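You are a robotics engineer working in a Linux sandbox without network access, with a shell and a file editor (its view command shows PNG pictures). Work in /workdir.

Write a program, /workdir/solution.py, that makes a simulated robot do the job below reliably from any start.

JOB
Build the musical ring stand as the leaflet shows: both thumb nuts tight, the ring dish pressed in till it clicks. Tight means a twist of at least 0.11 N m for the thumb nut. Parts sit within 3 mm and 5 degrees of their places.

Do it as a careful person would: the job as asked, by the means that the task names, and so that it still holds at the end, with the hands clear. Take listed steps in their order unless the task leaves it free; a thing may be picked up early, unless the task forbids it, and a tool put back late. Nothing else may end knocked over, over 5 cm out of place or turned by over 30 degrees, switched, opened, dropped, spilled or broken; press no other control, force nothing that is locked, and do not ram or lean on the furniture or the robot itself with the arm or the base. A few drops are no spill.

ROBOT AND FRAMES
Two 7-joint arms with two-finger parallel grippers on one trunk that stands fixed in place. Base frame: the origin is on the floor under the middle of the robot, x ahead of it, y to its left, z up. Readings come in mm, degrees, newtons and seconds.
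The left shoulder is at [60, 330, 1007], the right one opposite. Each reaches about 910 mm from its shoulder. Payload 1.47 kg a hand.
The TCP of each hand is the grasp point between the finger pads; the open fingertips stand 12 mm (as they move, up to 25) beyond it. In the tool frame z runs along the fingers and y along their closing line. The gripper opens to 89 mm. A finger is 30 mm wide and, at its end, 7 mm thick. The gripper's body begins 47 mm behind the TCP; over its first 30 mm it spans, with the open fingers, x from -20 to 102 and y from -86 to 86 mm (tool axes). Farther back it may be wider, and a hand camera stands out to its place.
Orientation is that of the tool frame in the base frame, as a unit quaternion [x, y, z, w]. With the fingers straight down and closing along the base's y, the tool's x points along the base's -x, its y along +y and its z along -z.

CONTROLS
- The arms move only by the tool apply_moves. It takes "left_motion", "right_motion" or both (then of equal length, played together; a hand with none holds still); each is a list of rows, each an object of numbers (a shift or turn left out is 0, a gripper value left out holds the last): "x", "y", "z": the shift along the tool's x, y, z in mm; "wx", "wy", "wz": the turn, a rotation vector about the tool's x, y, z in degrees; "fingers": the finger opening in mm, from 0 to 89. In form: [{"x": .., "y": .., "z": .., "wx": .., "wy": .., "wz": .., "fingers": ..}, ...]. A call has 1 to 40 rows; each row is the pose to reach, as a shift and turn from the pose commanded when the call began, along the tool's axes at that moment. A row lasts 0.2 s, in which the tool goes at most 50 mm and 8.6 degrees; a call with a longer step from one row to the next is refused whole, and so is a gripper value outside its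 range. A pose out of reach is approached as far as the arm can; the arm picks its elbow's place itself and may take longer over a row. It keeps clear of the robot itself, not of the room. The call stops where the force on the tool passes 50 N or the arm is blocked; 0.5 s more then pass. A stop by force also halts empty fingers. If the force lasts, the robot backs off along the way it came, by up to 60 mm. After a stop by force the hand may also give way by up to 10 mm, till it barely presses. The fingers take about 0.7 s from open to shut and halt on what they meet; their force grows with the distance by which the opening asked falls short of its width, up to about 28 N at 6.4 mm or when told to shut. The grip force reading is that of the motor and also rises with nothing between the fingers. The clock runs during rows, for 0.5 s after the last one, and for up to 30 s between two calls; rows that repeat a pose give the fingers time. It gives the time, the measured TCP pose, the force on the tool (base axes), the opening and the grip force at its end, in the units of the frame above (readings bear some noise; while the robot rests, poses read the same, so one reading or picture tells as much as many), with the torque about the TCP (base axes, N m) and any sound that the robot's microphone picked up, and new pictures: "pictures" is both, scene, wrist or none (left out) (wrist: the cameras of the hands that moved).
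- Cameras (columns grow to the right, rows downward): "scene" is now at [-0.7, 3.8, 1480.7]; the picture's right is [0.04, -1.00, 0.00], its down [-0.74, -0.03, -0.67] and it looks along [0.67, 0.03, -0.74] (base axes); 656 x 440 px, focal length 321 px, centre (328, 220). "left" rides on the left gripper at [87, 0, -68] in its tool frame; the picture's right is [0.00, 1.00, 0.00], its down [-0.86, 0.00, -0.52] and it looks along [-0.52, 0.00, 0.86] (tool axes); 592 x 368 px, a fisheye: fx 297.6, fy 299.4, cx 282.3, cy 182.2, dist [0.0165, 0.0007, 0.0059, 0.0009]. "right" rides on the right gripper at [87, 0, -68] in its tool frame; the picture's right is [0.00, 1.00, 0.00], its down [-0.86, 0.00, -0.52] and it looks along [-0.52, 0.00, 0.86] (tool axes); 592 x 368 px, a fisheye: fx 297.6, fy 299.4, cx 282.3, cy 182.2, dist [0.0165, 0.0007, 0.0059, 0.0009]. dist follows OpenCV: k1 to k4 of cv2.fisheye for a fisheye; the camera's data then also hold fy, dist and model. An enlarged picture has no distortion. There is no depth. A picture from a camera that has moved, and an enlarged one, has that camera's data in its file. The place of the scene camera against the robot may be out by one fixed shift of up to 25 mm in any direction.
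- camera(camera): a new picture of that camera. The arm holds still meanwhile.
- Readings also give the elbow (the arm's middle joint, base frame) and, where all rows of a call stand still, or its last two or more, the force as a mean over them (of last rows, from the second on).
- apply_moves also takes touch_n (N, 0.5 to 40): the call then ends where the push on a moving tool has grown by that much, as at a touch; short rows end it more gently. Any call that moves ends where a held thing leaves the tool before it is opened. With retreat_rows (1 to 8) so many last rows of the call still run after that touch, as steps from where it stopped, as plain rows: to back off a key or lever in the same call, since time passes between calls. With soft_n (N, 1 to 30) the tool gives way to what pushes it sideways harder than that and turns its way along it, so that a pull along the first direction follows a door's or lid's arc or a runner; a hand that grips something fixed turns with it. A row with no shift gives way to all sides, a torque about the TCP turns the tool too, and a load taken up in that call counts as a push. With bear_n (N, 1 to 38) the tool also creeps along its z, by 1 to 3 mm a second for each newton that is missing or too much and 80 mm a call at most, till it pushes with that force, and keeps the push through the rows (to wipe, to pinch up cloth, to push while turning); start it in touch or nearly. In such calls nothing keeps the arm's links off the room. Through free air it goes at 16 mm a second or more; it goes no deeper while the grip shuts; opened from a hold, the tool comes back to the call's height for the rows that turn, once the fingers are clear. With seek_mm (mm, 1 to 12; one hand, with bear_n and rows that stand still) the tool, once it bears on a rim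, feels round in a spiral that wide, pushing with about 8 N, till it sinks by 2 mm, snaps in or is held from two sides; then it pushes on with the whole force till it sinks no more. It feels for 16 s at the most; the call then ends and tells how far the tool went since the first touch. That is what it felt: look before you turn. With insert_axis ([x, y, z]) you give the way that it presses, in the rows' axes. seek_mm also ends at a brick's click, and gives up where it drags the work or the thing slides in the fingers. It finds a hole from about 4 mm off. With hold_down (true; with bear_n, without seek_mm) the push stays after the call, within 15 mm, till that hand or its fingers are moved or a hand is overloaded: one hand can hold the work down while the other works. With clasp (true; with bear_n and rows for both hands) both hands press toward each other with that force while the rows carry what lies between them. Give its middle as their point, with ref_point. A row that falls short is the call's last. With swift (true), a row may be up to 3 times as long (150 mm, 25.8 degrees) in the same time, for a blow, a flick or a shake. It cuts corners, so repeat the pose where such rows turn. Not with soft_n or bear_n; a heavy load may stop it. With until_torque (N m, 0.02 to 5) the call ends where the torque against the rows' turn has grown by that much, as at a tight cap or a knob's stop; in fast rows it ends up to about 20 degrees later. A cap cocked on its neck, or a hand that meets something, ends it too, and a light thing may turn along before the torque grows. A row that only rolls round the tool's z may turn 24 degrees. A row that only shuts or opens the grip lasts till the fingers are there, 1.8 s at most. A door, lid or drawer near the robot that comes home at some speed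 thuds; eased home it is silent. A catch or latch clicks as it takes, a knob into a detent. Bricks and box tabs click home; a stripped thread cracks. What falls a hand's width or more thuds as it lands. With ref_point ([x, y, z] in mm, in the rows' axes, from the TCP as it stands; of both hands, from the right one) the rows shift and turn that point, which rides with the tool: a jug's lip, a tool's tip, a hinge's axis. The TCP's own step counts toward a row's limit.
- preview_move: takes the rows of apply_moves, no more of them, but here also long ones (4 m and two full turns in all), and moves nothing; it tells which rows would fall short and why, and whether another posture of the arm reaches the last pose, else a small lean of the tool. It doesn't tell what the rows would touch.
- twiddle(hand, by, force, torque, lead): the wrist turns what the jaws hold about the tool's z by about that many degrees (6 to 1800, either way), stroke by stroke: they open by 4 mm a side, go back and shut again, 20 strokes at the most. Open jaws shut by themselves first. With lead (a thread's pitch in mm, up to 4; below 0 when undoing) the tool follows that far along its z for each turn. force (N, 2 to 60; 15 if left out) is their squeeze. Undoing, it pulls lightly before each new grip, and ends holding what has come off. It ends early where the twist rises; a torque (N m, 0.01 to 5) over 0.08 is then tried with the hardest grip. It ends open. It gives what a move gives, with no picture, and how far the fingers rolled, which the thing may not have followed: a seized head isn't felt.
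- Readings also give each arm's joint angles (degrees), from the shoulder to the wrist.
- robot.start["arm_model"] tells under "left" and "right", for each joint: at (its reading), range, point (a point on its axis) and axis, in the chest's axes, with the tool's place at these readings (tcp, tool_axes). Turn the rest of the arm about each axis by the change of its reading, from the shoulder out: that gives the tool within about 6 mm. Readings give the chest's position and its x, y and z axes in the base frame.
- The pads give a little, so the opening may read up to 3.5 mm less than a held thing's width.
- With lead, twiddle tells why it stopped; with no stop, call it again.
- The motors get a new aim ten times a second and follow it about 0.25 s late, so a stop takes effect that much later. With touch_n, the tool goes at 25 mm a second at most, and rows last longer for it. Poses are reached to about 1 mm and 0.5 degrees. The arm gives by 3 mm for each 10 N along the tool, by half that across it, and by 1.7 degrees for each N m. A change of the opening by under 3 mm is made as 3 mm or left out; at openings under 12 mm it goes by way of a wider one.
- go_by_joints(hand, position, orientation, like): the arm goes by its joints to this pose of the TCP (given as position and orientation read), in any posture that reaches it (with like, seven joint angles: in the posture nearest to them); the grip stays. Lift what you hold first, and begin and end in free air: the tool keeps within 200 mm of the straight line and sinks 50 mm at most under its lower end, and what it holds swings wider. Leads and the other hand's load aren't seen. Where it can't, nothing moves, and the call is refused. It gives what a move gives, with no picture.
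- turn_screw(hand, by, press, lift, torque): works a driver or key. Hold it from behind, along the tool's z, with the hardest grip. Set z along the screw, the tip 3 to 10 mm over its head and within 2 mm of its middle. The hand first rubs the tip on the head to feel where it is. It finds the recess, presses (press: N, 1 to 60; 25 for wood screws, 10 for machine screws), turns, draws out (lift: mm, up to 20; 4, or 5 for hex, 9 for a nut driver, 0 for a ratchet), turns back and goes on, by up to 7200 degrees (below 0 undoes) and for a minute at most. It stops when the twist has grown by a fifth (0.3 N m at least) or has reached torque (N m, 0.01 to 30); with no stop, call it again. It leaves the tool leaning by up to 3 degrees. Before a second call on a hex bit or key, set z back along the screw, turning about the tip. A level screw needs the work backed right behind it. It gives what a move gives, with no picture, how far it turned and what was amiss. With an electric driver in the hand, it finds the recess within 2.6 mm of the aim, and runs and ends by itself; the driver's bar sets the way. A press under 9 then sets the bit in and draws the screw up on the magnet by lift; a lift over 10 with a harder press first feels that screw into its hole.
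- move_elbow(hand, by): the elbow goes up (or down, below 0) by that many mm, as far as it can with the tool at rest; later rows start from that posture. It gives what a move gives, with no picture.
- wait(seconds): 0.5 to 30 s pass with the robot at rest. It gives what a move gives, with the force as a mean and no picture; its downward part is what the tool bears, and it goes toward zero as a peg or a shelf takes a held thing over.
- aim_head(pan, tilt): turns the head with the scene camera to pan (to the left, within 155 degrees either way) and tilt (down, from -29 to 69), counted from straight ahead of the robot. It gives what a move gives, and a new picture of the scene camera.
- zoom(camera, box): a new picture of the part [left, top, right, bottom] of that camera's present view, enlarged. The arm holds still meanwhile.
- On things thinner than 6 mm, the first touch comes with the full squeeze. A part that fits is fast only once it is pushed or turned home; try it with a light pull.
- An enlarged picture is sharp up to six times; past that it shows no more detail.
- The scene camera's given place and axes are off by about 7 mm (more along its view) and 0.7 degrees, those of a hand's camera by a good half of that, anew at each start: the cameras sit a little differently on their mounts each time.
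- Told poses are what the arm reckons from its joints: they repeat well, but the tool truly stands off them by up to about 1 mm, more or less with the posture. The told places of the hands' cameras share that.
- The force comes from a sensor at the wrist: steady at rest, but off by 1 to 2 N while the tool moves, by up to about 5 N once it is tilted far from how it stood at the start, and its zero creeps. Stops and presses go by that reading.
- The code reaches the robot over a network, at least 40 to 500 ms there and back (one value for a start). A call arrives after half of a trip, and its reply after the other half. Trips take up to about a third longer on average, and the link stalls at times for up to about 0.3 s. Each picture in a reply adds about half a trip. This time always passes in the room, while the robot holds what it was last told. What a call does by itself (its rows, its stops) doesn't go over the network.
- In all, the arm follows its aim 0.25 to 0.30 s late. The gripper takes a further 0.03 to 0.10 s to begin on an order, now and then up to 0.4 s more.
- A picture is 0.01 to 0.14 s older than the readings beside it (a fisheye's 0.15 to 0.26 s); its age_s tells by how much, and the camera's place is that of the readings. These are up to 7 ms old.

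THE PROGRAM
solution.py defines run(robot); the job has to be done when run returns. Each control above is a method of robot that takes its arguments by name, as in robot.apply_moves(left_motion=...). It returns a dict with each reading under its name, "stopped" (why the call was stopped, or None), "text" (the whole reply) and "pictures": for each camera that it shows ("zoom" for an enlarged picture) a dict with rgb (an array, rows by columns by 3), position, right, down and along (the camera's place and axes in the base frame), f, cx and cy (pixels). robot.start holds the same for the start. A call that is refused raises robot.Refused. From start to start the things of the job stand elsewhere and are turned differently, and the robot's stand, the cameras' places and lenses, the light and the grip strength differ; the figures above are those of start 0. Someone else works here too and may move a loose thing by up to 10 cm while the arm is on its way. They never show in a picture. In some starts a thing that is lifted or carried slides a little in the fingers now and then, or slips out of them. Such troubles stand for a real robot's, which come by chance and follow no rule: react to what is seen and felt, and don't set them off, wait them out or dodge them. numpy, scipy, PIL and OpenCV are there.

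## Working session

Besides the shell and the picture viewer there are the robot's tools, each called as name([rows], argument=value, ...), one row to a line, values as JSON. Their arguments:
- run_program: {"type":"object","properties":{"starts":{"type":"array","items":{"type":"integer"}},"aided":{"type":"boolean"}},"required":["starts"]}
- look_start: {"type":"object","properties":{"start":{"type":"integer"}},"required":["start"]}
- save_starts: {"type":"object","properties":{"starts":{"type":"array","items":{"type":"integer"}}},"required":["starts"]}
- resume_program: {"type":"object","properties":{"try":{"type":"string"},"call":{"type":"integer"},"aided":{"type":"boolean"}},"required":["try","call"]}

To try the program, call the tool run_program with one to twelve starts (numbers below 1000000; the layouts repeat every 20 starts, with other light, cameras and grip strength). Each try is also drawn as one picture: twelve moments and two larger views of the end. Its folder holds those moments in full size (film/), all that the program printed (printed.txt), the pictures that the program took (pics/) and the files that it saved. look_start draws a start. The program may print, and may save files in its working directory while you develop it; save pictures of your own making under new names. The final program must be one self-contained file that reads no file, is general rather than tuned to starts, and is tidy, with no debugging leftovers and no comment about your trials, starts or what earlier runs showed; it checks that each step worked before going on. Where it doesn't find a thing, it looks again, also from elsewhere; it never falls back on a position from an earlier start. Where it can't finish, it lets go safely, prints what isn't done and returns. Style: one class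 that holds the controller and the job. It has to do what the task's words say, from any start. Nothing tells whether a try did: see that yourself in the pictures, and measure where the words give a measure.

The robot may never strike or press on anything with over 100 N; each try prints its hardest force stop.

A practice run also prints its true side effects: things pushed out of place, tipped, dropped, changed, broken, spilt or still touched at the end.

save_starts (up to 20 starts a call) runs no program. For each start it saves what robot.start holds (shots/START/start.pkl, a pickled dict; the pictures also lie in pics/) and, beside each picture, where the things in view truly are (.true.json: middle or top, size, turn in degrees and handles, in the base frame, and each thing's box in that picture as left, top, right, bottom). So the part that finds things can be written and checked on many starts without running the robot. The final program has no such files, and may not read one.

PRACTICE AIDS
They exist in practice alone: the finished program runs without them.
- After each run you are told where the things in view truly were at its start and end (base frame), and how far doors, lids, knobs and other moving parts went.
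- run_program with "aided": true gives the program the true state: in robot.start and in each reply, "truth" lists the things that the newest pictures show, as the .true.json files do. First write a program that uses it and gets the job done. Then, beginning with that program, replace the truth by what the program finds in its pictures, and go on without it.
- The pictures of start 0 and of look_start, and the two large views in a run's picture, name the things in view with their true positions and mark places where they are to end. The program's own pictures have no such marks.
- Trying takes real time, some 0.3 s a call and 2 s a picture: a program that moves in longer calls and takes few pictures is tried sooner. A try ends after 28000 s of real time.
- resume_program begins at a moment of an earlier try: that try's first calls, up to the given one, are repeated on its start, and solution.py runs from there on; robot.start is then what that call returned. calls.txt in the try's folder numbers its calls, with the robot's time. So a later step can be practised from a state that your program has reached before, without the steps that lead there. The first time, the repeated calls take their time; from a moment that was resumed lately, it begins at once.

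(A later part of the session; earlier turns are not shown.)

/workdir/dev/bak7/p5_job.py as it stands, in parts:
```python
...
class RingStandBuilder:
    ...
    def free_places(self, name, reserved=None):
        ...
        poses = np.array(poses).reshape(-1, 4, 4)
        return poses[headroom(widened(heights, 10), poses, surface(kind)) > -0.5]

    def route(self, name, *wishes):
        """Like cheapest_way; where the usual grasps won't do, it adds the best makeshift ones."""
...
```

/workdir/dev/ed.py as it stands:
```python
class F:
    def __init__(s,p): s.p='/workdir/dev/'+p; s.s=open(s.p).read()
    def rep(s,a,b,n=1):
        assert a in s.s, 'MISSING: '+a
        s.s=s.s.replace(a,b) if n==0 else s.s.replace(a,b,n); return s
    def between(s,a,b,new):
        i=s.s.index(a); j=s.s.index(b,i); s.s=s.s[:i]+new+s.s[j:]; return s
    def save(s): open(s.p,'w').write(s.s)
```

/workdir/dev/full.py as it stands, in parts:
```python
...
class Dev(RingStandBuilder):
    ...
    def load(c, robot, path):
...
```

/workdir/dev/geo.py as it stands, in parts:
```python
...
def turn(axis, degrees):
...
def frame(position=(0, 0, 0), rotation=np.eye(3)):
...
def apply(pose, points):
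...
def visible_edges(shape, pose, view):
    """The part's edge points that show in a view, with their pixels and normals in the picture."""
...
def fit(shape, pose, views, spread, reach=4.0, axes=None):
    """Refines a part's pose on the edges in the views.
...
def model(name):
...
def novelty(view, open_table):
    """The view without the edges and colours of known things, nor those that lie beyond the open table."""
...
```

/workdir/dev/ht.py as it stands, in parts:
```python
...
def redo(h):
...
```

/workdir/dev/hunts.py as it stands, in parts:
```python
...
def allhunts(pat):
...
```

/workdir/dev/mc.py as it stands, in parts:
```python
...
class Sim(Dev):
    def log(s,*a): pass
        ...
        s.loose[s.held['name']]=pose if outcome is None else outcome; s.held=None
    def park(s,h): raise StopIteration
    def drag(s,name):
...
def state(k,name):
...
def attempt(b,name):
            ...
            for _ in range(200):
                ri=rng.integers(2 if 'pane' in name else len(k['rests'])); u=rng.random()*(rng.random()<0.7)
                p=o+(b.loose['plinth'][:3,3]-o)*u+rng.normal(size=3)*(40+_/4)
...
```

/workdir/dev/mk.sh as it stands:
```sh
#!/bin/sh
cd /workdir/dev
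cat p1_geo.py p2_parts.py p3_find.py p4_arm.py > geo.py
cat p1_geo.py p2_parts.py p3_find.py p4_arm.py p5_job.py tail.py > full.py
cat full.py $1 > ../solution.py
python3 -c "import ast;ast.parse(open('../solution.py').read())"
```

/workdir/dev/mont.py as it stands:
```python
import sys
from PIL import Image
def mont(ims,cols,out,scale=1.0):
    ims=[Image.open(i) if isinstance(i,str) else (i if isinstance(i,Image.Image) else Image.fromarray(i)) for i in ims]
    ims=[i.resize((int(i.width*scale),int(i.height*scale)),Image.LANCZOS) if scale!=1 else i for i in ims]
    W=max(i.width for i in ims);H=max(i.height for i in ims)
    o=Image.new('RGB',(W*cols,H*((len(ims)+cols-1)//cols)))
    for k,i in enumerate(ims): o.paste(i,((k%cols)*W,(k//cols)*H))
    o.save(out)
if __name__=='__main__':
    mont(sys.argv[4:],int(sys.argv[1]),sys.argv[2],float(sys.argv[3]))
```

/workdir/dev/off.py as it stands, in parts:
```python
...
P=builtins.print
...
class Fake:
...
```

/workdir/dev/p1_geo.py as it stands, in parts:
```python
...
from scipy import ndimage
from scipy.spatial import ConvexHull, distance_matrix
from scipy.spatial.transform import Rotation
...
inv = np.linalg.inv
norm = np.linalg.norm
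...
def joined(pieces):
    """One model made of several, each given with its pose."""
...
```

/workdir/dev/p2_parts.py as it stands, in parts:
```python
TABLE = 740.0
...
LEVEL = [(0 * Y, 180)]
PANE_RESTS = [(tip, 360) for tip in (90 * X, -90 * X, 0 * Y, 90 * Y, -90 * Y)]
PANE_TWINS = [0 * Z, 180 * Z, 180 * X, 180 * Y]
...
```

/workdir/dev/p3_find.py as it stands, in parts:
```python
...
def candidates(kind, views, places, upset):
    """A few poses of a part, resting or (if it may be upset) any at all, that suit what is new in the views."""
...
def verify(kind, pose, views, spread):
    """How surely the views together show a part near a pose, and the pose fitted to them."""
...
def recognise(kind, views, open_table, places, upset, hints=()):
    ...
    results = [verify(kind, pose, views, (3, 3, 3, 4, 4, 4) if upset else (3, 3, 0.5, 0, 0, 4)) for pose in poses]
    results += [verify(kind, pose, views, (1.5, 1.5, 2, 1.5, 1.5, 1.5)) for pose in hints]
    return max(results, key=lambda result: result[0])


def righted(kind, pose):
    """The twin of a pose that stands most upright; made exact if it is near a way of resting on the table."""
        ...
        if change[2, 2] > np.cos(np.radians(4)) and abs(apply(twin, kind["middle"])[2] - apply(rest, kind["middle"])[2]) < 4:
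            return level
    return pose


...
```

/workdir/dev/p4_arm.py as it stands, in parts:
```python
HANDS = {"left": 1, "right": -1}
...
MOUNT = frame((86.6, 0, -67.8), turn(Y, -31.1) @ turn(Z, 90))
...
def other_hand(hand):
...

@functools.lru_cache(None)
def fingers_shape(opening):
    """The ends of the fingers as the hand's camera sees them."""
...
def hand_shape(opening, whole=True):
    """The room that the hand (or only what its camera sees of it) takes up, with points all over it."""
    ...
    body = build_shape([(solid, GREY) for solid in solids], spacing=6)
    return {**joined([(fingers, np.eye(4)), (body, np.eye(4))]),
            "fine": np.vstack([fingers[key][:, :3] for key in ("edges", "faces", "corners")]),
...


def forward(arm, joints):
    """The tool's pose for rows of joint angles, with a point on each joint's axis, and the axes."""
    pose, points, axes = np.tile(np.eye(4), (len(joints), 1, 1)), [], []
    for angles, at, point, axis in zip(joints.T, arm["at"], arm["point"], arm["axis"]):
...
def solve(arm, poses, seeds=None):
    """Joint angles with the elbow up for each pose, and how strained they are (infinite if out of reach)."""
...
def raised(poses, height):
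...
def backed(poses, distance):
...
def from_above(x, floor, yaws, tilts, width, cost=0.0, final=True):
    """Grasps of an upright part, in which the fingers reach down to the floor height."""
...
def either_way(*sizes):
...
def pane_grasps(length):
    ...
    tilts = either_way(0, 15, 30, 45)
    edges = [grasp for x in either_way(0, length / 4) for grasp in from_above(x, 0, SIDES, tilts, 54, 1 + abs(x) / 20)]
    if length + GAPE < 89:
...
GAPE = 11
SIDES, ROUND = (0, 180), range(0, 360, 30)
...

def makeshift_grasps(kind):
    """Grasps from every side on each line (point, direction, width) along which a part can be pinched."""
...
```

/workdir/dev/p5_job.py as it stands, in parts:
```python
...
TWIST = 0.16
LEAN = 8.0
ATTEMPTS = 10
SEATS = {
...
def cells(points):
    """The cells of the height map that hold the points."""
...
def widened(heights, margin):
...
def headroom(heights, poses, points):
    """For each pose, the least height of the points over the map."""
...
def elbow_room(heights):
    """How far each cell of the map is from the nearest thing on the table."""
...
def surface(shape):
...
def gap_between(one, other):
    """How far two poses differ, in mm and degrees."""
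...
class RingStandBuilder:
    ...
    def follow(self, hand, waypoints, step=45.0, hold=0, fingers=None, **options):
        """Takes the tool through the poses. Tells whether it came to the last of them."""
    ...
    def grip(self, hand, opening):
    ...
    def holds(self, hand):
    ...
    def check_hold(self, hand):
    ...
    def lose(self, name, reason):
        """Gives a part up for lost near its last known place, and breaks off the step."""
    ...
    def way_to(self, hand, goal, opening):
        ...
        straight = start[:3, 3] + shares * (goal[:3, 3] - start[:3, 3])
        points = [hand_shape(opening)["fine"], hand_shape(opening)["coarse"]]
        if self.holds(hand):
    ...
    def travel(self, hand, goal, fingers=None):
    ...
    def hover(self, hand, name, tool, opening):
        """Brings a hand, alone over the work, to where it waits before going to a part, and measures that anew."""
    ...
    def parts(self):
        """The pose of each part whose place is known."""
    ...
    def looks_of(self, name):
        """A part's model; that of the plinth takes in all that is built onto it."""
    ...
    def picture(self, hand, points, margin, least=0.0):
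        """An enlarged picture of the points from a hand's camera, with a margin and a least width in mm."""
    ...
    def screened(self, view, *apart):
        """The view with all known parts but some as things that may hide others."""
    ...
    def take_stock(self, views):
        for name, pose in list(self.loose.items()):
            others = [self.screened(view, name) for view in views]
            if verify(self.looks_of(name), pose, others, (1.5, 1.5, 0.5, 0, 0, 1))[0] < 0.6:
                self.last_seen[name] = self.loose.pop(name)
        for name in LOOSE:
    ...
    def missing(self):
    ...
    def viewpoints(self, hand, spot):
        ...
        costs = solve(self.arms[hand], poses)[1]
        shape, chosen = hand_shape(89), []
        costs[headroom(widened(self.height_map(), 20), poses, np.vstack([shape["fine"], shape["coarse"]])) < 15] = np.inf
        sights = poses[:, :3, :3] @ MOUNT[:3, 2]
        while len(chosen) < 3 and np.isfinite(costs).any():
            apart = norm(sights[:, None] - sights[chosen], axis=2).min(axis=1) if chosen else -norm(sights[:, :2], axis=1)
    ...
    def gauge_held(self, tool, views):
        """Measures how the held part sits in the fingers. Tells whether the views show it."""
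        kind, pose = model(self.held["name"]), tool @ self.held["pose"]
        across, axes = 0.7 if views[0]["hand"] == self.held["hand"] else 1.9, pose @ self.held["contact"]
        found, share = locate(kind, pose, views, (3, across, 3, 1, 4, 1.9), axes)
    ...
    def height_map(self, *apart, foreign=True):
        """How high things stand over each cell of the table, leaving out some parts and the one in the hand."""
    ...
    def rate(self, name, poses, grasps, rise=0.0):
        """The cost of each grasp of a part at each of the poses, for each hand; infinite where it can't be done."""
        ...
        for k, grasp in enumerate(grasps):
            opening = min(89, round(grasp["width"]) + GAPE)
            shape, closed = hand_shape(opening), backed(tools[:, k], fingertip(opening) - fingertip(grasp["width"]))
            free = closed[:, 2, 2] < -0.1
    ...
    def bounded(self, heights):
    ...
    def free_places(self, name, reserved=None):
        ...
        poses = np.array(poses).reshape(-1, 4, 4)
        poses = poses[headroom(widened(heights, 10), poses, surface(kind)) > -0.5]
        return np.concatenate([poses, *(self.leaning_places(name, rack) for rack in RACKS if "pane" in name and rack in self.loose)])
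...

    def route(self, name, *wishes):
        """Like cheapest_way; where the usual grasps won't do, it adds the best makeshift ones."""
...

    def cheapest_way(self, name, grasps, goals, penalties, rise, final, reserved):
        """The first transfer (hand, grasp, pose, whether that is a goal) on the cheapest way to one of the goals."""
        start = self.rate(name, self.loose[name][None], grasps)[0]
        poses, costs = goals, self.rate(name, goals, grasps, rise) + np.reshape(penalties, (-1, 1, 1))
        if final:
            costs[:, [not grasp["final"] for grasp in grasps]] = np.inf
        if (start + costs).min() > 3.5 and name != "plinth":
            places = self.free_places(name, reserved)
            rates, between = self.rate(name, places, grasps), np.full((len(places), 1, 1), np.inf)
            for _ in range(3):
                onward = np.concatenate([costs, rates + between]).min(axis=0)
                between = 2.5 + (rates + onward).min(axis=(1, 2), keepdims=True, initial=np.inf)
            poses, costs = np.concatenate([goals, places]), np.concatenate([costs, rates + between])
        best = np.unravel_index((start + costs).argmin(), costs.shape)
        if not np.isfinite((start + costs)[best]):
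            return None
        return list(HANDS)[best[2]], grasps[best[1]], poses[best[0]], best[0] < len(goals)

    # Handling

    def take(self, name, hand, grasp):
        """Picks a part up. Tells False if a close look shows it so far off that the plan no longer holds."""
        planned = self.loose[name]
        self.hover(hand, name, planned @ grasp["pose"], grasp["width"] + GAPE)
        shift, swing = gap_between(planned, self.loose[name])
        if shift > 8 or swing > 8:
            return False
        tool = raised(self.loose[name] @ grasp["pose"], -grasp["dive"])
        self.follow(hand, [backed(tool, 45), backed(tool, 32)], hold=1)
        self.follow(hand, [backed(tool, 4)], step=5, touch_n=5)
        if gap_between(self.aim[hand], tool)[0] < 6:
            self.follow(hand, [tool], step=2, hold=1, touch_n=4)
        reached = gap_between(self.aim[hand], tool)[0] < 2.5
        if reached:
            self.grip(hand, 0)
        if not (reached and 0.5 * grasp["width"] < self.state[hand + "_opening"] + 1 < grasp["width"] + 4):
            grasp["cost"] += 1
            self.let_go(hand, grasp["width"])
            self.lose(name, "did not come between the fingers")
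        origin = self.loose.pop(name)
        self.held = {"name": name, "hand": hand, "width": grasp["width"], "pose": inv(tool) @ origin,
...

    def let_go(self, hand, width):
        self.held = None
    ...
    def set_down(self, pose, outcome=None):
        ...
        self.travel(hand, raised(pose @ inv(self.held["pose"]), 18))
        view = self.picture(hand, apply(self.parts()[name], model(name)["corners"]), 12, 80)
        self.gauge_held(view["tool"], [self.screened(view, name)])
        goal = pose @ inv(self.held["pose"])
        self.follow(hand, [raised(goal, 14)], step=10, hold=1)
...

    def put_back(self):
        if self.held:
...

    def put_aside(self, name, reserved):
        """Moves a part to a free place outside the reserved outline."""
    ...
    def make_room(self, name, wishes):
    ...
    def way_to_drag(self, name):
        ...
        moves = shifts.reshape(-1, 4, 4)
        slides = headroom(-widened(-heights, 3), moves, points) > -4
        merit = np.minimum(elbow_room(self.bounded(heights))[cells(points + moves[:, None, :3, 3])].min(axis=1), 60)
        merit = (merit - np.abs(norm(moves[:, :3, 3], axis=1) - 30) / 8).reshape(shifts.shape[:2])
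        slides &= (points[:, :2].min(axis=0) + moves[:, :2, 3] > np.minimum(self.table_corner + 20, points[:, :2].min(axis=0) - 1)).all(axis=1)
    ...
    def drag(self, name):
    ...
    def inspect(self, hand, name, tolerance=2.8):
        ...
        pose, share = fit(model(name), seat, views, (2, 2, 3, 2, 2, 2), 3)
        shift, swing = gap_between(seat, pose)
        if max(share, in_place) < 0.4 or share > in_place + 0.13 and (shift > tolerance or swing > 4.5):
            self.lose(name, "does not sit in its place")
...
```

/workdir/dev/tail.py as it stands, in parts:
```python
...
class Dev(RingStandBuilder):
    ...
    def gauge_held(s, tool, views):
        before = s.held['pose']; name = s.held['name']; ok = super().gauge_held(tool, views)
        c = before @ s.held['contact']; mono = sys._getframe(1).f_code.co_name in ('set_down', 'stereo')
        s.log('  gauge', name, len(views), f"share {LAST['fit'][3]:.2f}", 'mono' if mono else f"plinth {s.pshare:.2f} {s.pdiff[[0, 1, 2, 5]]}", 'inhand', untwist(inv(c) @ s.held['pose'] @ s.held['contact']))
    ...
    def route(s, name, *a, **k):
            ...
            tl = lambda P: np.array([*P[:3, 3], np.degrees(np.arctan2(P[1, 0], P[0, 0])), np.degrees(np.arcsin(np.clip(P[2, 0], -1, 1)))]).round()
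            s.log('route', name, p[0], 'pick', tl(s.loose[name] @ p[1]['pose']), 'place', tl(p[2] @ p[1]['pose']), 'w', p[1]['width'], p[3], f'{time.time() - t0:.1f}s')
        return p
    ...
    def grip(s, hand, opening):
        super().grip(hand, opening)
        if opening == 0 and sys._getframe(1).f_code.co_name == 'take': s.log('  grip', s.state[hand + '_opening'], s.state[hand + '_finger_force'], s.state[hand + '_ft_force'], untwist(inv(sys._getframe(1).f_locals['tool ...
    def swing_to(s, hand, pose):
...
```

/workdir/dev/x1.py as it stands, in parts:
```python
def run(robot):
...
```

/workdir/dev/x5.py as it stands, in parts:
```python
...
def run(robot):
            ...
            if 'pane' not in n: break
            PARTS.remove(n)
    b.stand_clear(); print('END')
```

```bash
cd /workdir; python3 dev/mont.py 1 /tmp/m.png 0.7 runs/032_start21/o0318_hunt*.jpg runs/032_start29/o0677_hunt*.jpg runs/032_start21/o0389_hunt*.jpg runs/032_start35/o0837_insp*.jpg; grep -E "^\[8[23][0-9] " runs/032_start35/log.txt | cut -c1-160 | tail -8
```

```text
[821 2166s]   inspect dish 0.70 [ 0.95 -2.39  3.75 -1.17 -0.74 -0.3 ]
[824 2174s]   lower 3.0 [-0.6, 0.3, 0.9]
[831 2183s]   apply_moves left {'heard': 'snap'} F [-4.7, 4.1, 20.3] T [0.33, 0.4, -0.01] w 27.1
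[837 2190s]   inspect dish 0.69 [ 0.72 -2.67  2.44 -1.35 -0.69 -0.33]
```

View /tmp/m.png

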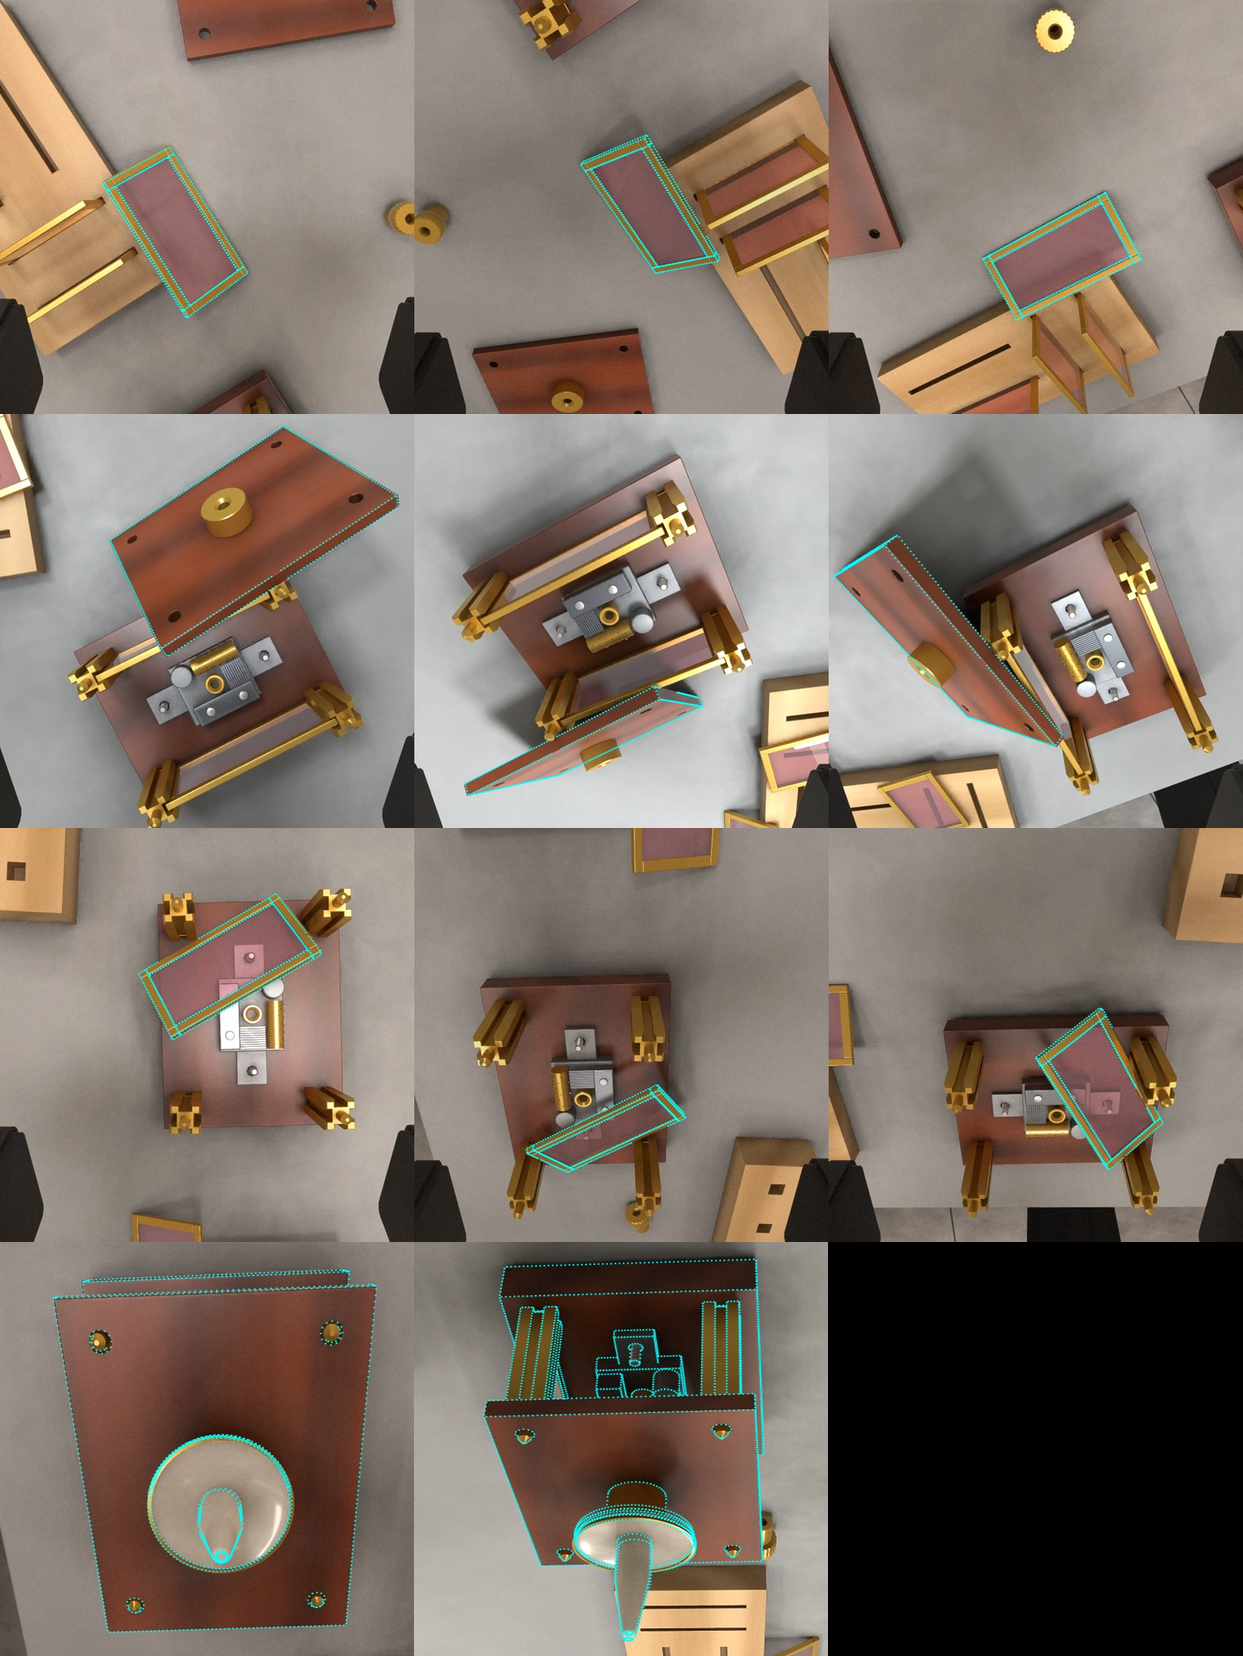

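```bash
cd /workdir/dev; export OPENBLAS_NUM_THREADS=1; cat > /tmp/t.py <<'E'
import sys; sys.path.insert(0,'/workdir/dev')
from mc import *
b=Sim.load(Fake(''),'/workdir/runs/032_start21/s0353_failedlongpane1.pkl'); b.steps=[]; name='long pane 1'
heights, points = b.height_map(name), apply(b.loose[name], surface(model(name)))
P(points.min(0),points.max(0))
shifts = np.array([[frame(turn(Z, way) @ X * length) for length in range(0, 181, 10)] for way in range(0, 360, 15)])
P(headroom(-widened(-heights, 3), shifts[0,:6], points))
P(b.loose['pane holder'][:3,3])
E
python3 /tmp/t.py
```

```text
[525.08 193.7  735.9 ] [578.59 300.09 762.38]
[-4.1 -4.1 -4.1 -4.1 -4.1 -4.1]
[480.4  328.78 739.79]
```

```bash
cd /workdir/dev; mkdir -p bak8; cp p?_*.py tail.py bak8/; python3 - <<'E'
from ed import F
f=F('p1_geo.py')
f.rep("from scipy.spatial import ConvexHull, distance_matrix","from scipy.spatial import ConvexHull, KDTree, distance_matrix")
f.save()

f=F('p2_parts.py')
f.rep("(90 * X, -90 * X, 0 * Y, 90 * Y, -90 * Y)","(90 * X, 0 * Y, -90 * X, 90 * Y)")
f.save()

f=F('p3_find.py')
f.rep('''    results += [verify(kind, pose, views, (1.5, 1.5, 2, 1.5, 1.5, 1.5)) for pose in hints]
''','''    if upset:
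        best, bulk = max(results, key=lambda result: result[0])[1], frame(kind["faces"][:, :3].mean(axis=0))
        results += [verify(kind, best @ bulk @ frame(rotation=turn(axis, 180)) @ inv(bulk), views, (3, 3, 3, 4, 4, 4))
                    for axis in (X, Y, Z)]
    results += [verify(kind, pose, views, (1.5, 1.5, 2, 1.5, 1.5, 1.5)) for pose in hints]
''')
f.rep('''            return level
    return pose
''','''            return level
    return raised(pose, max(0, TABLE - 0.5 - apply(pose, kind["corners"])[:, 2].min()))
''')
f.save()

f=F('p4_arm.py')
f.rep('''for x in either_way(0, length / 4) for grasp in from_above(x, 0, SIDES, tilts, 54, 1 + abs(x) / 20)]''',
      '''for x in either_way(0, length / 2 - 18) for grasp in from_above(x, 0, SIDES, tilts, 54, 1)]''')
f.s+='''

def opening_for(grasp):
    return min(89, round(grasp["width"]) + GAPE)


def pad_places(grasps):
    """Where the two pads touch the part, for each of the grasps."""
    return np.array([apply(grasp["contact"], np.outer((-0.5, 0.5), Y) * grasp["width"]) for grasp in grasps])


def hands_pass(giving, taking):
    """Whether two hands keep off each other while one comes to its grasp of a part and the other leaves its own."""
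    giver, taker = (hand_shape(opening_for(grasp))["points"] for grasp in (giving, taking))
    tree = KDTree(taker)
    for leaving, coming in ((0, 0), (0, 25), (25, 0), (0, 60), (60, 0), (0, 100), (100, 0), (0, 150)):
        points = apply(inv(backed(taking["pose"], coming)) @ backed(giving["pose"], leaving), giver)
        if np.isfinite(tree.query(points, distance_upper_bound=14)[0]).any():
            return False
    return True
'''
f.between('''    return {**joined([(fingers, np.eye(4)), (body''','\n\ndef forward','''    fine, coarse = (np.vstack([shape[key][:, :3] for key in ("edges", "faces", "corners")]) for shape in (fingers, body))
    return {**joined([(fingers, np.eye(4)), (body, np.eye(4))]),
            "fine": fine, "coarse": coarse, "points": np.vstack([fine, coarse])}
''')
f.save()

f=F('p5_job.py')
f.rep("LEAN = 8.0\n","")
f.rep('''points = [hand_shape(opening)["fine"], hand_shape(opening)["coarse"]]''','''points = [hand_shape(opening)["points"]]''')
f.rep('''        shape, chosen = hand_shape(89), []
        costs[headroom(widened(self.height_map(), 20), poses, np.vstack([shape["fine"], shape["coarse"]])) < 15] = np.inf
        sights = poses[:, :3, :3] @ MOUNT[:3, 2]
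''','''        costs[headroom(widened(self.height_map(), 20), poses, hand_shape(89)["points"]) < 15] = np.inf
        sights, chosen = poses[:, :3, :3] @ MOUNT[:3, 2], []
''')
f.rep('''            opening = min(89, round(grasp["width"]) + GAPE)
''','''            opening = opening_for(grasp)
''')
f.rep('''        for name, pose in list(self.loose.items()):
            others = [self.screened(view, name) for view in views]
            if verify(self.looks_of(name), pose, others, (1.5, 1.5, 0.5, 0, 0, 1))[0] < 0.6:
''','''        """Drops the parts that are no longer where they were, and searches the views for those that are missing."""
        for name, pose in list(self.loose.items()):
            others = [self.screened(view, name) for view in views]
            may_be_hidden = name == "plinth" and "cover" in self.lost
            if not may_be_hidden and verify(self.looks_of(name), pose, others, (1.5, 1.5, 0.5, 0, 0, 1))[0] < 0.6:
''')
f.between('''        poses = poses[headroom(widened(heights, 10), poses, surface(kind)) > -0.5]''','    def route(self','''        return poses[headroom(widened(heights, 10), poses, surface(kind)) > -0.5]

''')
f.between('    def cheapest_way(self','    def let_go(self','''    def cheapest_way(self, name, grasps, goals, penalties, rise, final, reserved):
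        """The first stage of the cheapest way to one of the goals: hand, grasp, pose, and what to do there."""
        start = self.rate(name, self.loose[name][None], grasps)[0]
        poses, costs = goals, self.rate(name, goals, grasps, rise) + np.reshape(penalties, (-1, 1, 1))
        if final:
            costs[:, [not grasp["final"] for grasp in grasps]] = np.inf
        if not np.isfinite(start).any():
            return None
        if (start + costs).min() > 3.5 and name != "plinth" and "pane" not in name:
            places = self.free_places(name, reserved)
            rates, between = self.rate(name, places, grasps), np.full((len(places), 1, 1), np.inf)
            for _ in range(3):
                onward = np.concatenate([costs, rates + between]).min(axis=0)
                between = 2.5 + (rates + onward).min(axis=(1, 2), keepdims=True, initial=np.inf)
            poses, costs = np.concatenate([goals, places]), np.concatenate([costs, rates + between])
        best = np.unravel_index((start + costs).argmin(), costs.shape)
        if not np.isfinite((start + costs)[best]):
            return self.way_by_both_hands(name, grasps, start, costs[:len(goals)].min(axis=0))
        return list(HANDS)[best[2]], grasps[best[1]], poses[best[0]], None if best[0] < len(goals) else self.set_down

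    def way_by_both_hands(self, name, grasps, start, finish):
        """Like cheapest_way, for one hand that picks a part up and passes it to the other; the costs are given."""
        pads, axes = pad_places(grasps), np.array([grasp["pose"][:3, 2] for grasp in grasps])
        gaps = norm(pads[:, None, :, None] - pads[None, :, None, :], axis=-1).min(axis=(2, 3))
        fitting = np.where((gaps > 35) & (np.abs(axes @ axes.T) < 0.6), np.abs(axes @ axes.T) + 100 / (gaps + 1), np.inf)
        costs = start[:, None] + finish[None, :, ::-1] + fitting[..., None]
        order = np.argsort(costs, axis=None)[:min(600, np.isfinite(costs).sum())]
        for first, second, side in zip(*np.unravel_index(order, costs.shape)):
            hand, giving, taking = list(HANDS)[side], grasps[first], grasps[second]
            if hands_pass(giving, taking):
                pose = self.meeting_place(name, {hand: giving, other_hand(hand): taking})
                if pose is not None:
                    return hand, giving, pose, functools.partial(self.hand_over, taking)
        return None

    def meeting_place(self, name, grasps):
        """A pose of a part, low over a free piece of table, at which each hand comes to its grasp from its own side."""
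        kind, heights = model(name), self.height_map(name)
        left, right = (grasps[hand]["pose"][:3, 2] for hand in HANDS)
        level = frame(rotation=Rotation.align_vectors([-Z, Y], [left + right, right - left])[0].as_matrix())
        spots = np.mgrid[450:731:70, -150:151:75, TABLE + 80:TABLE + 181:50].reshape(3, -1).T
        poses = np.array([frame(spot, turn(Y, pitch) @ turn(X, bank)) @ level @ frame(-kind["middle"])
                          for spot in spots for pitch in (-20, 0, 20) for bank in (-20, 0, 20)])
        poses = poses[headroom(widened(heights, 25), poses, surface(kind)) > 20]
        middles = poses[:, :3, :3] @ kind["middle"] + poses[:, :3, 3]
        costs = (middles[:, 2] - TABLE) / 100 - np.minimum(elbow_room(self.bounded(heights))[cells(middles)], 80) / 50
        for side, hand in enumerate(HANDS):
            tools = poses @ grasps[hand]["pose"]
            costs += self.rate(name, poses, [grasps[hand]])[:, 0, side] + solve(self.arms[hand], backed(tools, 150))[1]
        return poses[costs.argmin()] if np.isfinite(costs).any() else None

    # Handling

    def close_on(self, hand, grasp, pose):
        """Feels its way to a grasp of a part at a pose, and grips. Gives how the part sits in the fingers, if it does."""
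        tool = raised(pose @ grasp["pose"], -grasp["dive"])
        self.follow(hand, [backed(tool, 45), backed(tool, 32)], hold=1)
        self.follow(hand, [backed(tool, 4)], step=5, touch_n=5)
        if gap_between(self.aim[hand], tool)[0] < 6:
            self.follow(hand, [tool], step=2, hold=1, touch_n=4)
        if gap_between(self.aim[hand], tool)[0] < 2.5:
            self.grip(hand, 0)
            if 0.5 * grasp["width"] < self.state[hand + "_opening"] + 1 < grasp["width"] + 4:
                return {"hand": hand, "grasp": grasp, "width": grasp["width"], "pose": inv(tool) @ pose}
        grasp["cost"] += 1
        return None

    def take(self, name, hand, grasp):
        """Picks a part up. Tells False if a close look shows it so far off that the plan no longer holds."""
        planned = self.loose[name]
        self.hover(hand, name, planned @ grasp["pose"], opening_for(grasp))
        shift, swing = gap_between(planned, self.loose[name])
        if shift > 8 or swing > 8:
            return False
        hold = self.close_on(hand, grasp, self.loose[name])
        if hold is None:
            self.let_go(hand, grasp["width"])
            self.lose(name, "did not come between the fingers")
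        self.held = {**hold, "name": name, "origin": self.loose.pop(name)}
        self.follow(hand, [raised(self.aim[hand], 22)], step=7)
        return True

    def look_at_held(self, hand):
        """Measures the held part with one hand's camera. Tells whether it shows."""
        name, holder = self.held["name"], self.held["hand"]
        self.check_hold(holder)
        view = self.picture(hand, apply(self.parts()[name], model(name)["corners"]), 12, 80)
        return self.gauge_held(view["tool"] if hand == holder else self.aim[holder], [self.screened(view, name)])

    def hand_over(self, grasp, pose):
        """Passes the held part to the other hand, at a pose in the air."""
        name, giver, given = (self.held[key] for key in ("name", "hand", "grasp"))
        taker = other_hand(giver)
        self.travel(giver, pose @ inv(self.held["pose"]))
        self.look_at_held(giver)
        self.follow(giver, [pose @ inv(self.held["pose"])], hold=2)
        self.travel(taker, backed(pose @ grasp["pose"], 150), fingers=opening_for(grasp))
        for distance in (90, 50):
            self.follow(taker, [backed(self.parts()[name] @ grasp["pose"], distance)], step=20, hold=3)
            shows = self.look_at_held(taker)
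        hold = self.close_on(taker, grasp, self.parts()[name]) if shows else None
        leaver, opening = (giver, opening_for(given)) if hold else (taker, opening_for(grasp))
        self.held.update(hold or {})
        self.grip(leaver, opening)
        self.follow(leaver, [backed(self.aim[leaver], 110)], step=15)
        self.park(leaver)
        if hold is None:
            raise RuntimeError(f"the {taker} hand could not take the {name} over")

''')
f.rep('''        view = self.picture(hand, apply(self.parts()[name], model(name)["corners"]), 12, 80)
        self.gauge_held(view["tool"], [self.screened(view, name)])
        goal =''','''        self.look_at_held(hand)
        goal =''')
f.rep('pose @ self.held["contact"]','pose @ self.held["grasp"]["contact"]')
f.between('    def put_back(self','    def put_aside(self','''    def rate_held(self, poses, rise=0.0):
        """The cost of taking the held part, as it is grasped, to each of the poses."""
        return self.rate(self.held["name"], poses, [self.held["grasp"]], rise)[:, 0, list(HANDS).index(self.held["hand"])]

    def put_back(self):
        """Puts a held part where it came from or, if the hand can't do that, on a free place."""
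        if self.held:
            places = np.concatenate([self.held["origin"][None], self.free_places(self.held["name"])])
            costs = self.rate_held(places)
            self.set_down(places[0 if np.isfinite(costs[0]) else costs.argmin()])

    def bring(self, name, goals, penalties=0.0, rise=0.0, final=True, reserved=None):
        """Gets a part into a hand that can take it to one of the goals, and gives that goal."""
        wishes = (goals, penalties, rise, final, reserved)
        for _ in range(9):
            if self.held and self.held["name"] == name and self.held["grasp"]["final"] >= final:
                costs = self.rate_held(goals, rise) + penalties
                if np.isfinite(costs).any():
                    return goals[costs.argmin()]
            self.put_back()
            if name not in self.loose:
                raise RuntimeError(f"the {name} is not to be seen")
            plan = self.route(name, *wishes)
            if plan is not None:
                hand, grasp, pose, next_step = plan
                if self.take(name, hand, grasp) and next_step:
                    next_step(pose)
            elif not (reserved is None and self.make_room(name, wishes) or name != "plinth" and self.drag(name)):
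                break
        raise RuntimeError(f"found no way to handle the {name}")

''')
f.rep('''        slides = headroom(-widened(-heights, 3), moves, points) > -4
''','''        slides = headroom(-widened(-heights, 3), moves, points)
        slides = slides > min(slides[0], 0) - 3
''')
f.rep('''        shift, swing = gap_between(seat, pose)
        if max(share''','''        shift, swing = gap_between(*(place @ frame(model(name)["middle"]) for place in (seat, pose)))
        if max(share''')
f.save()

f=F('tail.py')
f.rep("s.held['contact']","s.held['grasp']['contact']",0)
f.rep("('set_down', 'stereo')","('look_at_held', 'stereo')")
f.rep("p[1]['width'], p[3], f","p[1]['width'], p[3] and getattr(p[3], 'func', p[3]).__name__, *([tl(p[2] @ p[3].args[0]['pose'])] if hasattr(p[3], 'args') else []), f")
f.rep("co_name == 'take': s.log('  grip'","co_name == 'close_on': s.log('  grip'")
f.save()
f=F('mc.py')
f.rep('''    def park(s,h)''','''    def hand_over(s,grasp,pose):
        s.held.update(hand=other_hand(s.held['hand']),grasp=grasp,width=grasp['width'],pose=inv(grasp['pose'])); s.steps.append('pass%s'%apply(pose,model(s.held['name'])['middle']).round())
    def park(s,h)''')
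f.rep("ri=rng.integers(2 if 'pane' in name else len(k['rests']))","ri=0 if 'pane' in name else rng.integers(len(k['rests']))")
f.save()
E
sh mk.sh x1.py; export OPENBLAS_NUM_THREADS=1; (timeout 400 python3 mc.py 11 10 "long pane 1" > /tmp/m1.txt 2>&1 &); timeout 400 python3 mc.py 12 10 "short pane 1" > /tmp/m2.txt 2>&1; cat /tmp/m1.txt /tmp/m2.txt
```

```text
 long pane 1 10 rest 0 [692. 207.] 113 lonl pass[730.   0. 820.] 2
 long pane 1 10 rest 0 [698.  95.] 41 lonl pass[730. -75. 820.] 1
 long pane 1 7 rest 0 [707. 244.] 106 lonl pass[ 590. -150.  820.] 1
 long pane 1 18 rest 0 [598. 341.] -174 lonl pass[730.  75. 820.] 1
 long pane 1 12 rest 0 [551. 226.] 2 lonl pass[ 590. -150.  820.] 1
 long pane 1 4 rest 0 [473.  94.] 110 lonl pass[660.   0. 820.] 1
 long pane 1 1 rest 0 [567. 388.] -88 drag170 lonl pass[ 520. -150.  820.] 8
 long pane 1 12 rest 0 [560. 252.] 46 lonl pass[660. 150. 820.] 1
 long pane 1 3 rest 0 [676.  96.] -14 lonl pass[730.   0. 820.] 1
 long pane 1 11 rest 0 [633. 304.] 78 lonl pass[ 590. -150.  820.] 1
long pane 1 10 / 10
 short pane 1 3 rest 0 [ 533. -141.] 36 disr shor pass[730.   0. 820.] 8
 short pane 1 12 rest 0 [499. 252.] 139 shol pass[ 590. -150.  820.] 1
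 short pane 1 13 rest 0 [391. 148.] 39 shol pass[730.  75. 820.] 1
 short pane 1 6 rest 0 [574. 160.] 64 drag119 shol pass[660.   0. 820.] 5
 short pane 1 10 rest 0 [497. 112.] -27 shol pass[730. -75. 820.] 1
 short pane 1 15 rest 0 [596. 190.] -64 shol pass[660. 150. 820.] 1
 short pane 1 15 rest 0 [547. 174.] -125 shol pass[ 590. -150.  820.] 1
 short pane 1 14 rest 0 [504. 108.] -119 shol pass[730.   0. 820.] 1
 short pane 1 13 rest 0 [581. 171.] -143 shol pass[730.  75. 820.] 1
 short pane 1 2 rest 0 [706.  29.] -3 shol pass[730.   0. 820.] 1
short pane 1 10 / 10
```

```bash
cd /workdir/dev; python3 - <<'E'
from ed import F
f=F('p4_arm.py'); f.rep("def makeshift_grasps(kind):","@functools.lru_cache(None)\ndef makeshift_grasps(kind):"); f.save()
E
sh mk.sh x1.py; cat ht.py; export OPENBLAS_NUM_THREADS=1; cat > /tmp/t.py <<'E'
import sys; sys.path.insert(0,'/workdir/dev')
from mc import *
b=Sim.load(Fake(''),'/workdir/runs/032_start21/s0353_failedlongpane1.pkl'); b.steps=[]; name='long pane 1'
P(attempt(b,name),b.steps)
b=Sim.load(Fake(''),'/workdir/runs/032_start29/s0712_failedcover.pkl'); b.steps=[]; name='cover'
P(attempt(b,name),b.steps)
b=Sim.load(Fake(''),'/workdir/runs/032_start29/s0712_failedcover.pkl'); b.steps=[]; name='cover'
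b.loose[name]=b.loose[name]@frame((0,0,8),turn(X,180))
P(attempt(b,name),b.steps)
E
python3 /tmp/t.py
```

```text
"""identify offline on saved hunts: python3 ht.py pattern part nparts [n...]"""
import sys; sys.path.insert(0,'/workdir/dev')
from hunts import *
cv2.setNumThreads(1)
def redo(h):
    vs=[]
    for k in h['calls']: b,v=view(h['run'],k); vs.append(v)
    b.last_seen=getattr(b,'last_seen',{}); b.last_seen={k:v for k,v in b.last_seen.items() if np.shape(v)==(4,4)}
    b.loose.pop(h['name'],None); b.seated.pop(h['name'],None)
    t0=time.time(); ok=b.identify(h['name'],vs,h['spot']); views,(sure,pose)=LAST['rec']
    b.n=h['n']; b.draw('h'+h['run'].split('t')[-1],views,[(h['name'],pose)])
    return sure,pose,time.time()-t0,b
if __name__=='__main__':
    H=[h for h in allhunts(sys.argv[1]) if len(sys.argv)<5 or str(h['n']) in sys.argv[4:]]
    for h in H[int(sys.argv[2])::int(sys.argv[3])]:
        try: sure,pose,t,b=redo(h)
        except Exception as e: P(h['run'].split('t')[-1],h['n'],h['name'],'ERR',repr(e)[:80],flush=True); continue
        P(h['run'].split('t')[-1],h['n'],h['name'].replace(' ',''),f"{h['sure']:.2f}/{err(h,h['pose']):.0f} -> {sure:.2f}/{err(h,pose):.0f} {t:.0f}s",'S'*(h['name'] in b.seated),flush=True)
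False ['drag60', 'drag10', 'drag10', 'drag10', 'drag10', 'drag10', 'drag10', 'drag10', 'drag10']
True ['drag100', 'covl', 'pass[660. 150. 820.]']
True ['covl']
```

```bash
cd /workdir/dev; export OPENBLAS_NUM_THREADS=1; cat hunts.py | head -20; python3 ht.py 032_start29 0 1 677 140 316; python3 - <<'E'
import sys; sys.path.insert(0,'/workdir/dev')
from ht import *
for h in allhunts('032_start29'):
    if h['n']==677: s,p,t,b=redo(h); P(p[2],b.loose['cover'][2])
E
```

```text
import sys; sys.path.insert(0,'/workdir/dev')
from off import *
import builtins; P=builtins.print
def centre(name): c=model(name)['corners']; return (c.max(0)+c.min(0))/2
def err(h,pose):
    T=[np.array(t[1]) for t in h['truth'] if kind_of(h['name']).split()[0] in t[0] or 'pane' not in t[0]]
    T=[t for t,x in zip(T,h['truth'])] 
    return min([norm(apply(pose,centre(h['name']))-t) for t in T],default=-1)
def allhunts(pat):
    for f in sorted(glob.glob(f'/workdir/runs/{pat}/h0*.pkl')+glob.glob(f'/workdir/runs/{pat}/h1*.pkl')):
        h=pickle.load(open(f,'rb')); h['run']=os.path.dirname(f); h['n']=int(f[-8:-4]); yield h
if __name__=='__main__':
    last=None
    for h in allhunts(sys.argv[1]):
        key=(h['run'],h['name'])
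        if key!=last: P('\n'+h['run'][-7:].split('t')[-1],h['name'],end=': ')
        last=key; P(f"{h['n']}:{h['sure']:.2f}/{err(h,h['pose']):.0f}",end=' ')
29 140 pillar2 1.17/0 -> 1.17/0 5s 
29 316 longpane2 1.03/2 -> 1.05/2 14s 
29 677 cover 1.29/16 -> 1.29/16 15s 
[  0.     0.71  -0.71 783.45] [ -0.    -0.71  -0.71 786.38]
```

```bash
cd /workdir/dev; export OPENBLAS_NUM_THREADS=1; cat > /tmp/t.py <<'E'
import sys; sys.path.insert(0,'/workdir/dev')
from ht import *
for pat,ns in (('032_start29',(677,140)),('032_start27',(155,581)),('032_start35',(743,)),('031_start36',(424,445,321,77)),('031_start19',(128,))):
  for h in allhunts(pat):
    if h['n'] in ns:
        vs=[]
        for k in h['calls']: b,v=view(h['run'],k); vs.append(v)
        name=h['name']; kind=model(name); vs=[b.screened(v,name) for v in vs]; vs=[{**v,'new colours':novelty(v,b.open_table)['colours']} for v in vs]
        bulk=frame(kind["faces"][:, :3].mean(axis=0)); out=[]
        for ax in (0*X,X,Y,Z):
            s,p=verify(kind,h['pose']@bulk@frame(rotation=turn(ax,180))@inv(bulk),vs,(3,3,3,4,4,4))
            cnt=sum(fit(kind,p,[v],(1,1,1,0,0,0),2)[1]*len(visible_edges(kind,p,v)[0]) for v in vs)
            out.append(f'{s:.2f}/{cnt:.0f}')
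        P(pat,h['n'],name,*out)
E
python3 /tmp/t.py
```

```text
032_start29 140 pillar 2 1.17/899 1.03/705 1.04/702 1.17/898
032_start29 677 cover 1.29/1040 1.25/1392 1.25/1391 1.28/1040
032_start27 155 pillar 2 1.23/972 0.99/792 1.01/796 1.23/974
032_start27 581 cover 1.21/1312 1.16/916 1.17/916 1.21/1314
032_start35 743 cover 1.32/947 1.25/550 1.23/550 1.31/946
031_start36 77 movement 1.20/1668 0.79/610 0.80/596 0.87/1337
031_start36 321 nut 2 1.21/530 0.46/270 0.50/275 1.20/530
031_start36 424 pillar 1 1.24/789 1.02/653 0.96/601 1.24/782
031_start36 445 pillar 1 1.27/861 1.07/717 1.07/719 1.27/863
031_start19 128 nut 1 1.10/576 0.69/230 0.69/230 1.11/574
```

```bash
cd /workdir/dev; python3 - <<'E'
from ed import F
f=F('p3_find.py')
f.between("def recognise(","def righted(",'''def right_way_round(kind, found, views):
    """Of a find (sureness, pose) and the part turned over in the same place, that which accounts for more edges."""
    bulk = frame(kind["faces"][:, :3].mean(axis=0))
    flips = [found[1] @ bulk @ frame(rotation=turn(axis, 180)) @ inv(bulk) for axis in (X, Y, Z)]
    finds = [found] + [verify(kind, flip, views, (3, 3, 3, 4, 4, 4)) for flip in flips]
    counts = [sum(len(visible_edges(kind, pose, view)[0]) for view in views) for _, pose in finds]
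    return finds[np.argmax([sureness + 0.3 * np.log1p(count) for (sureness, _), count in zip(finds, counts)])]


def recognise(kind, views, open_table, places, upset, hints=()):
    """How surely the views show a part at one of the places or near one of the hints, and its pose there."""
    fresh = [novelty(view, open_table) for view in views]
    poses = candidates(kind, fresh, places, upset)
    views = [{**view, "new colours": new["colours"]} for view, new in zip(views, fresh)]
    spread = (3, 3, 3, 4, 4, 4) if upset else (3, 3, 0.5, 0, 0, 4)
    best = max((verify(kind, pose, views, spread) for pose in poses), key=lambda find: find[0])
    finds = [verify(kind, pose, views, (1.5, 1.5, 2, 1.5, 1.5, 1.5)) for pose in hints]
    return max([right_way_round(kind, best, views) if upset else best, *finds], key=lambda find: find[0])


''')
f.save()
E
sh mk.sh x1.py; export OPENBLAS_NUM_THREADS=1; python3 ht.py 032_start29 0 1 677 140; sed -i "s/b.quota = .*/b.quota = {'long pane 1': 1, 'long pane 2': 1, 'short pane 1': 1, 'short pane 2': 1, 'cover': 1}/; s/            PARTS.remove(n)/            break/" x5.py; sh mk.sh x5.py; cd ..; python3 -c "import solution"
```

```text
29 140 pillar2 1.17/0 -> 1.17/0 5s 
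29 677 cover 1.29/16 -> 1.25/4 15s 
```

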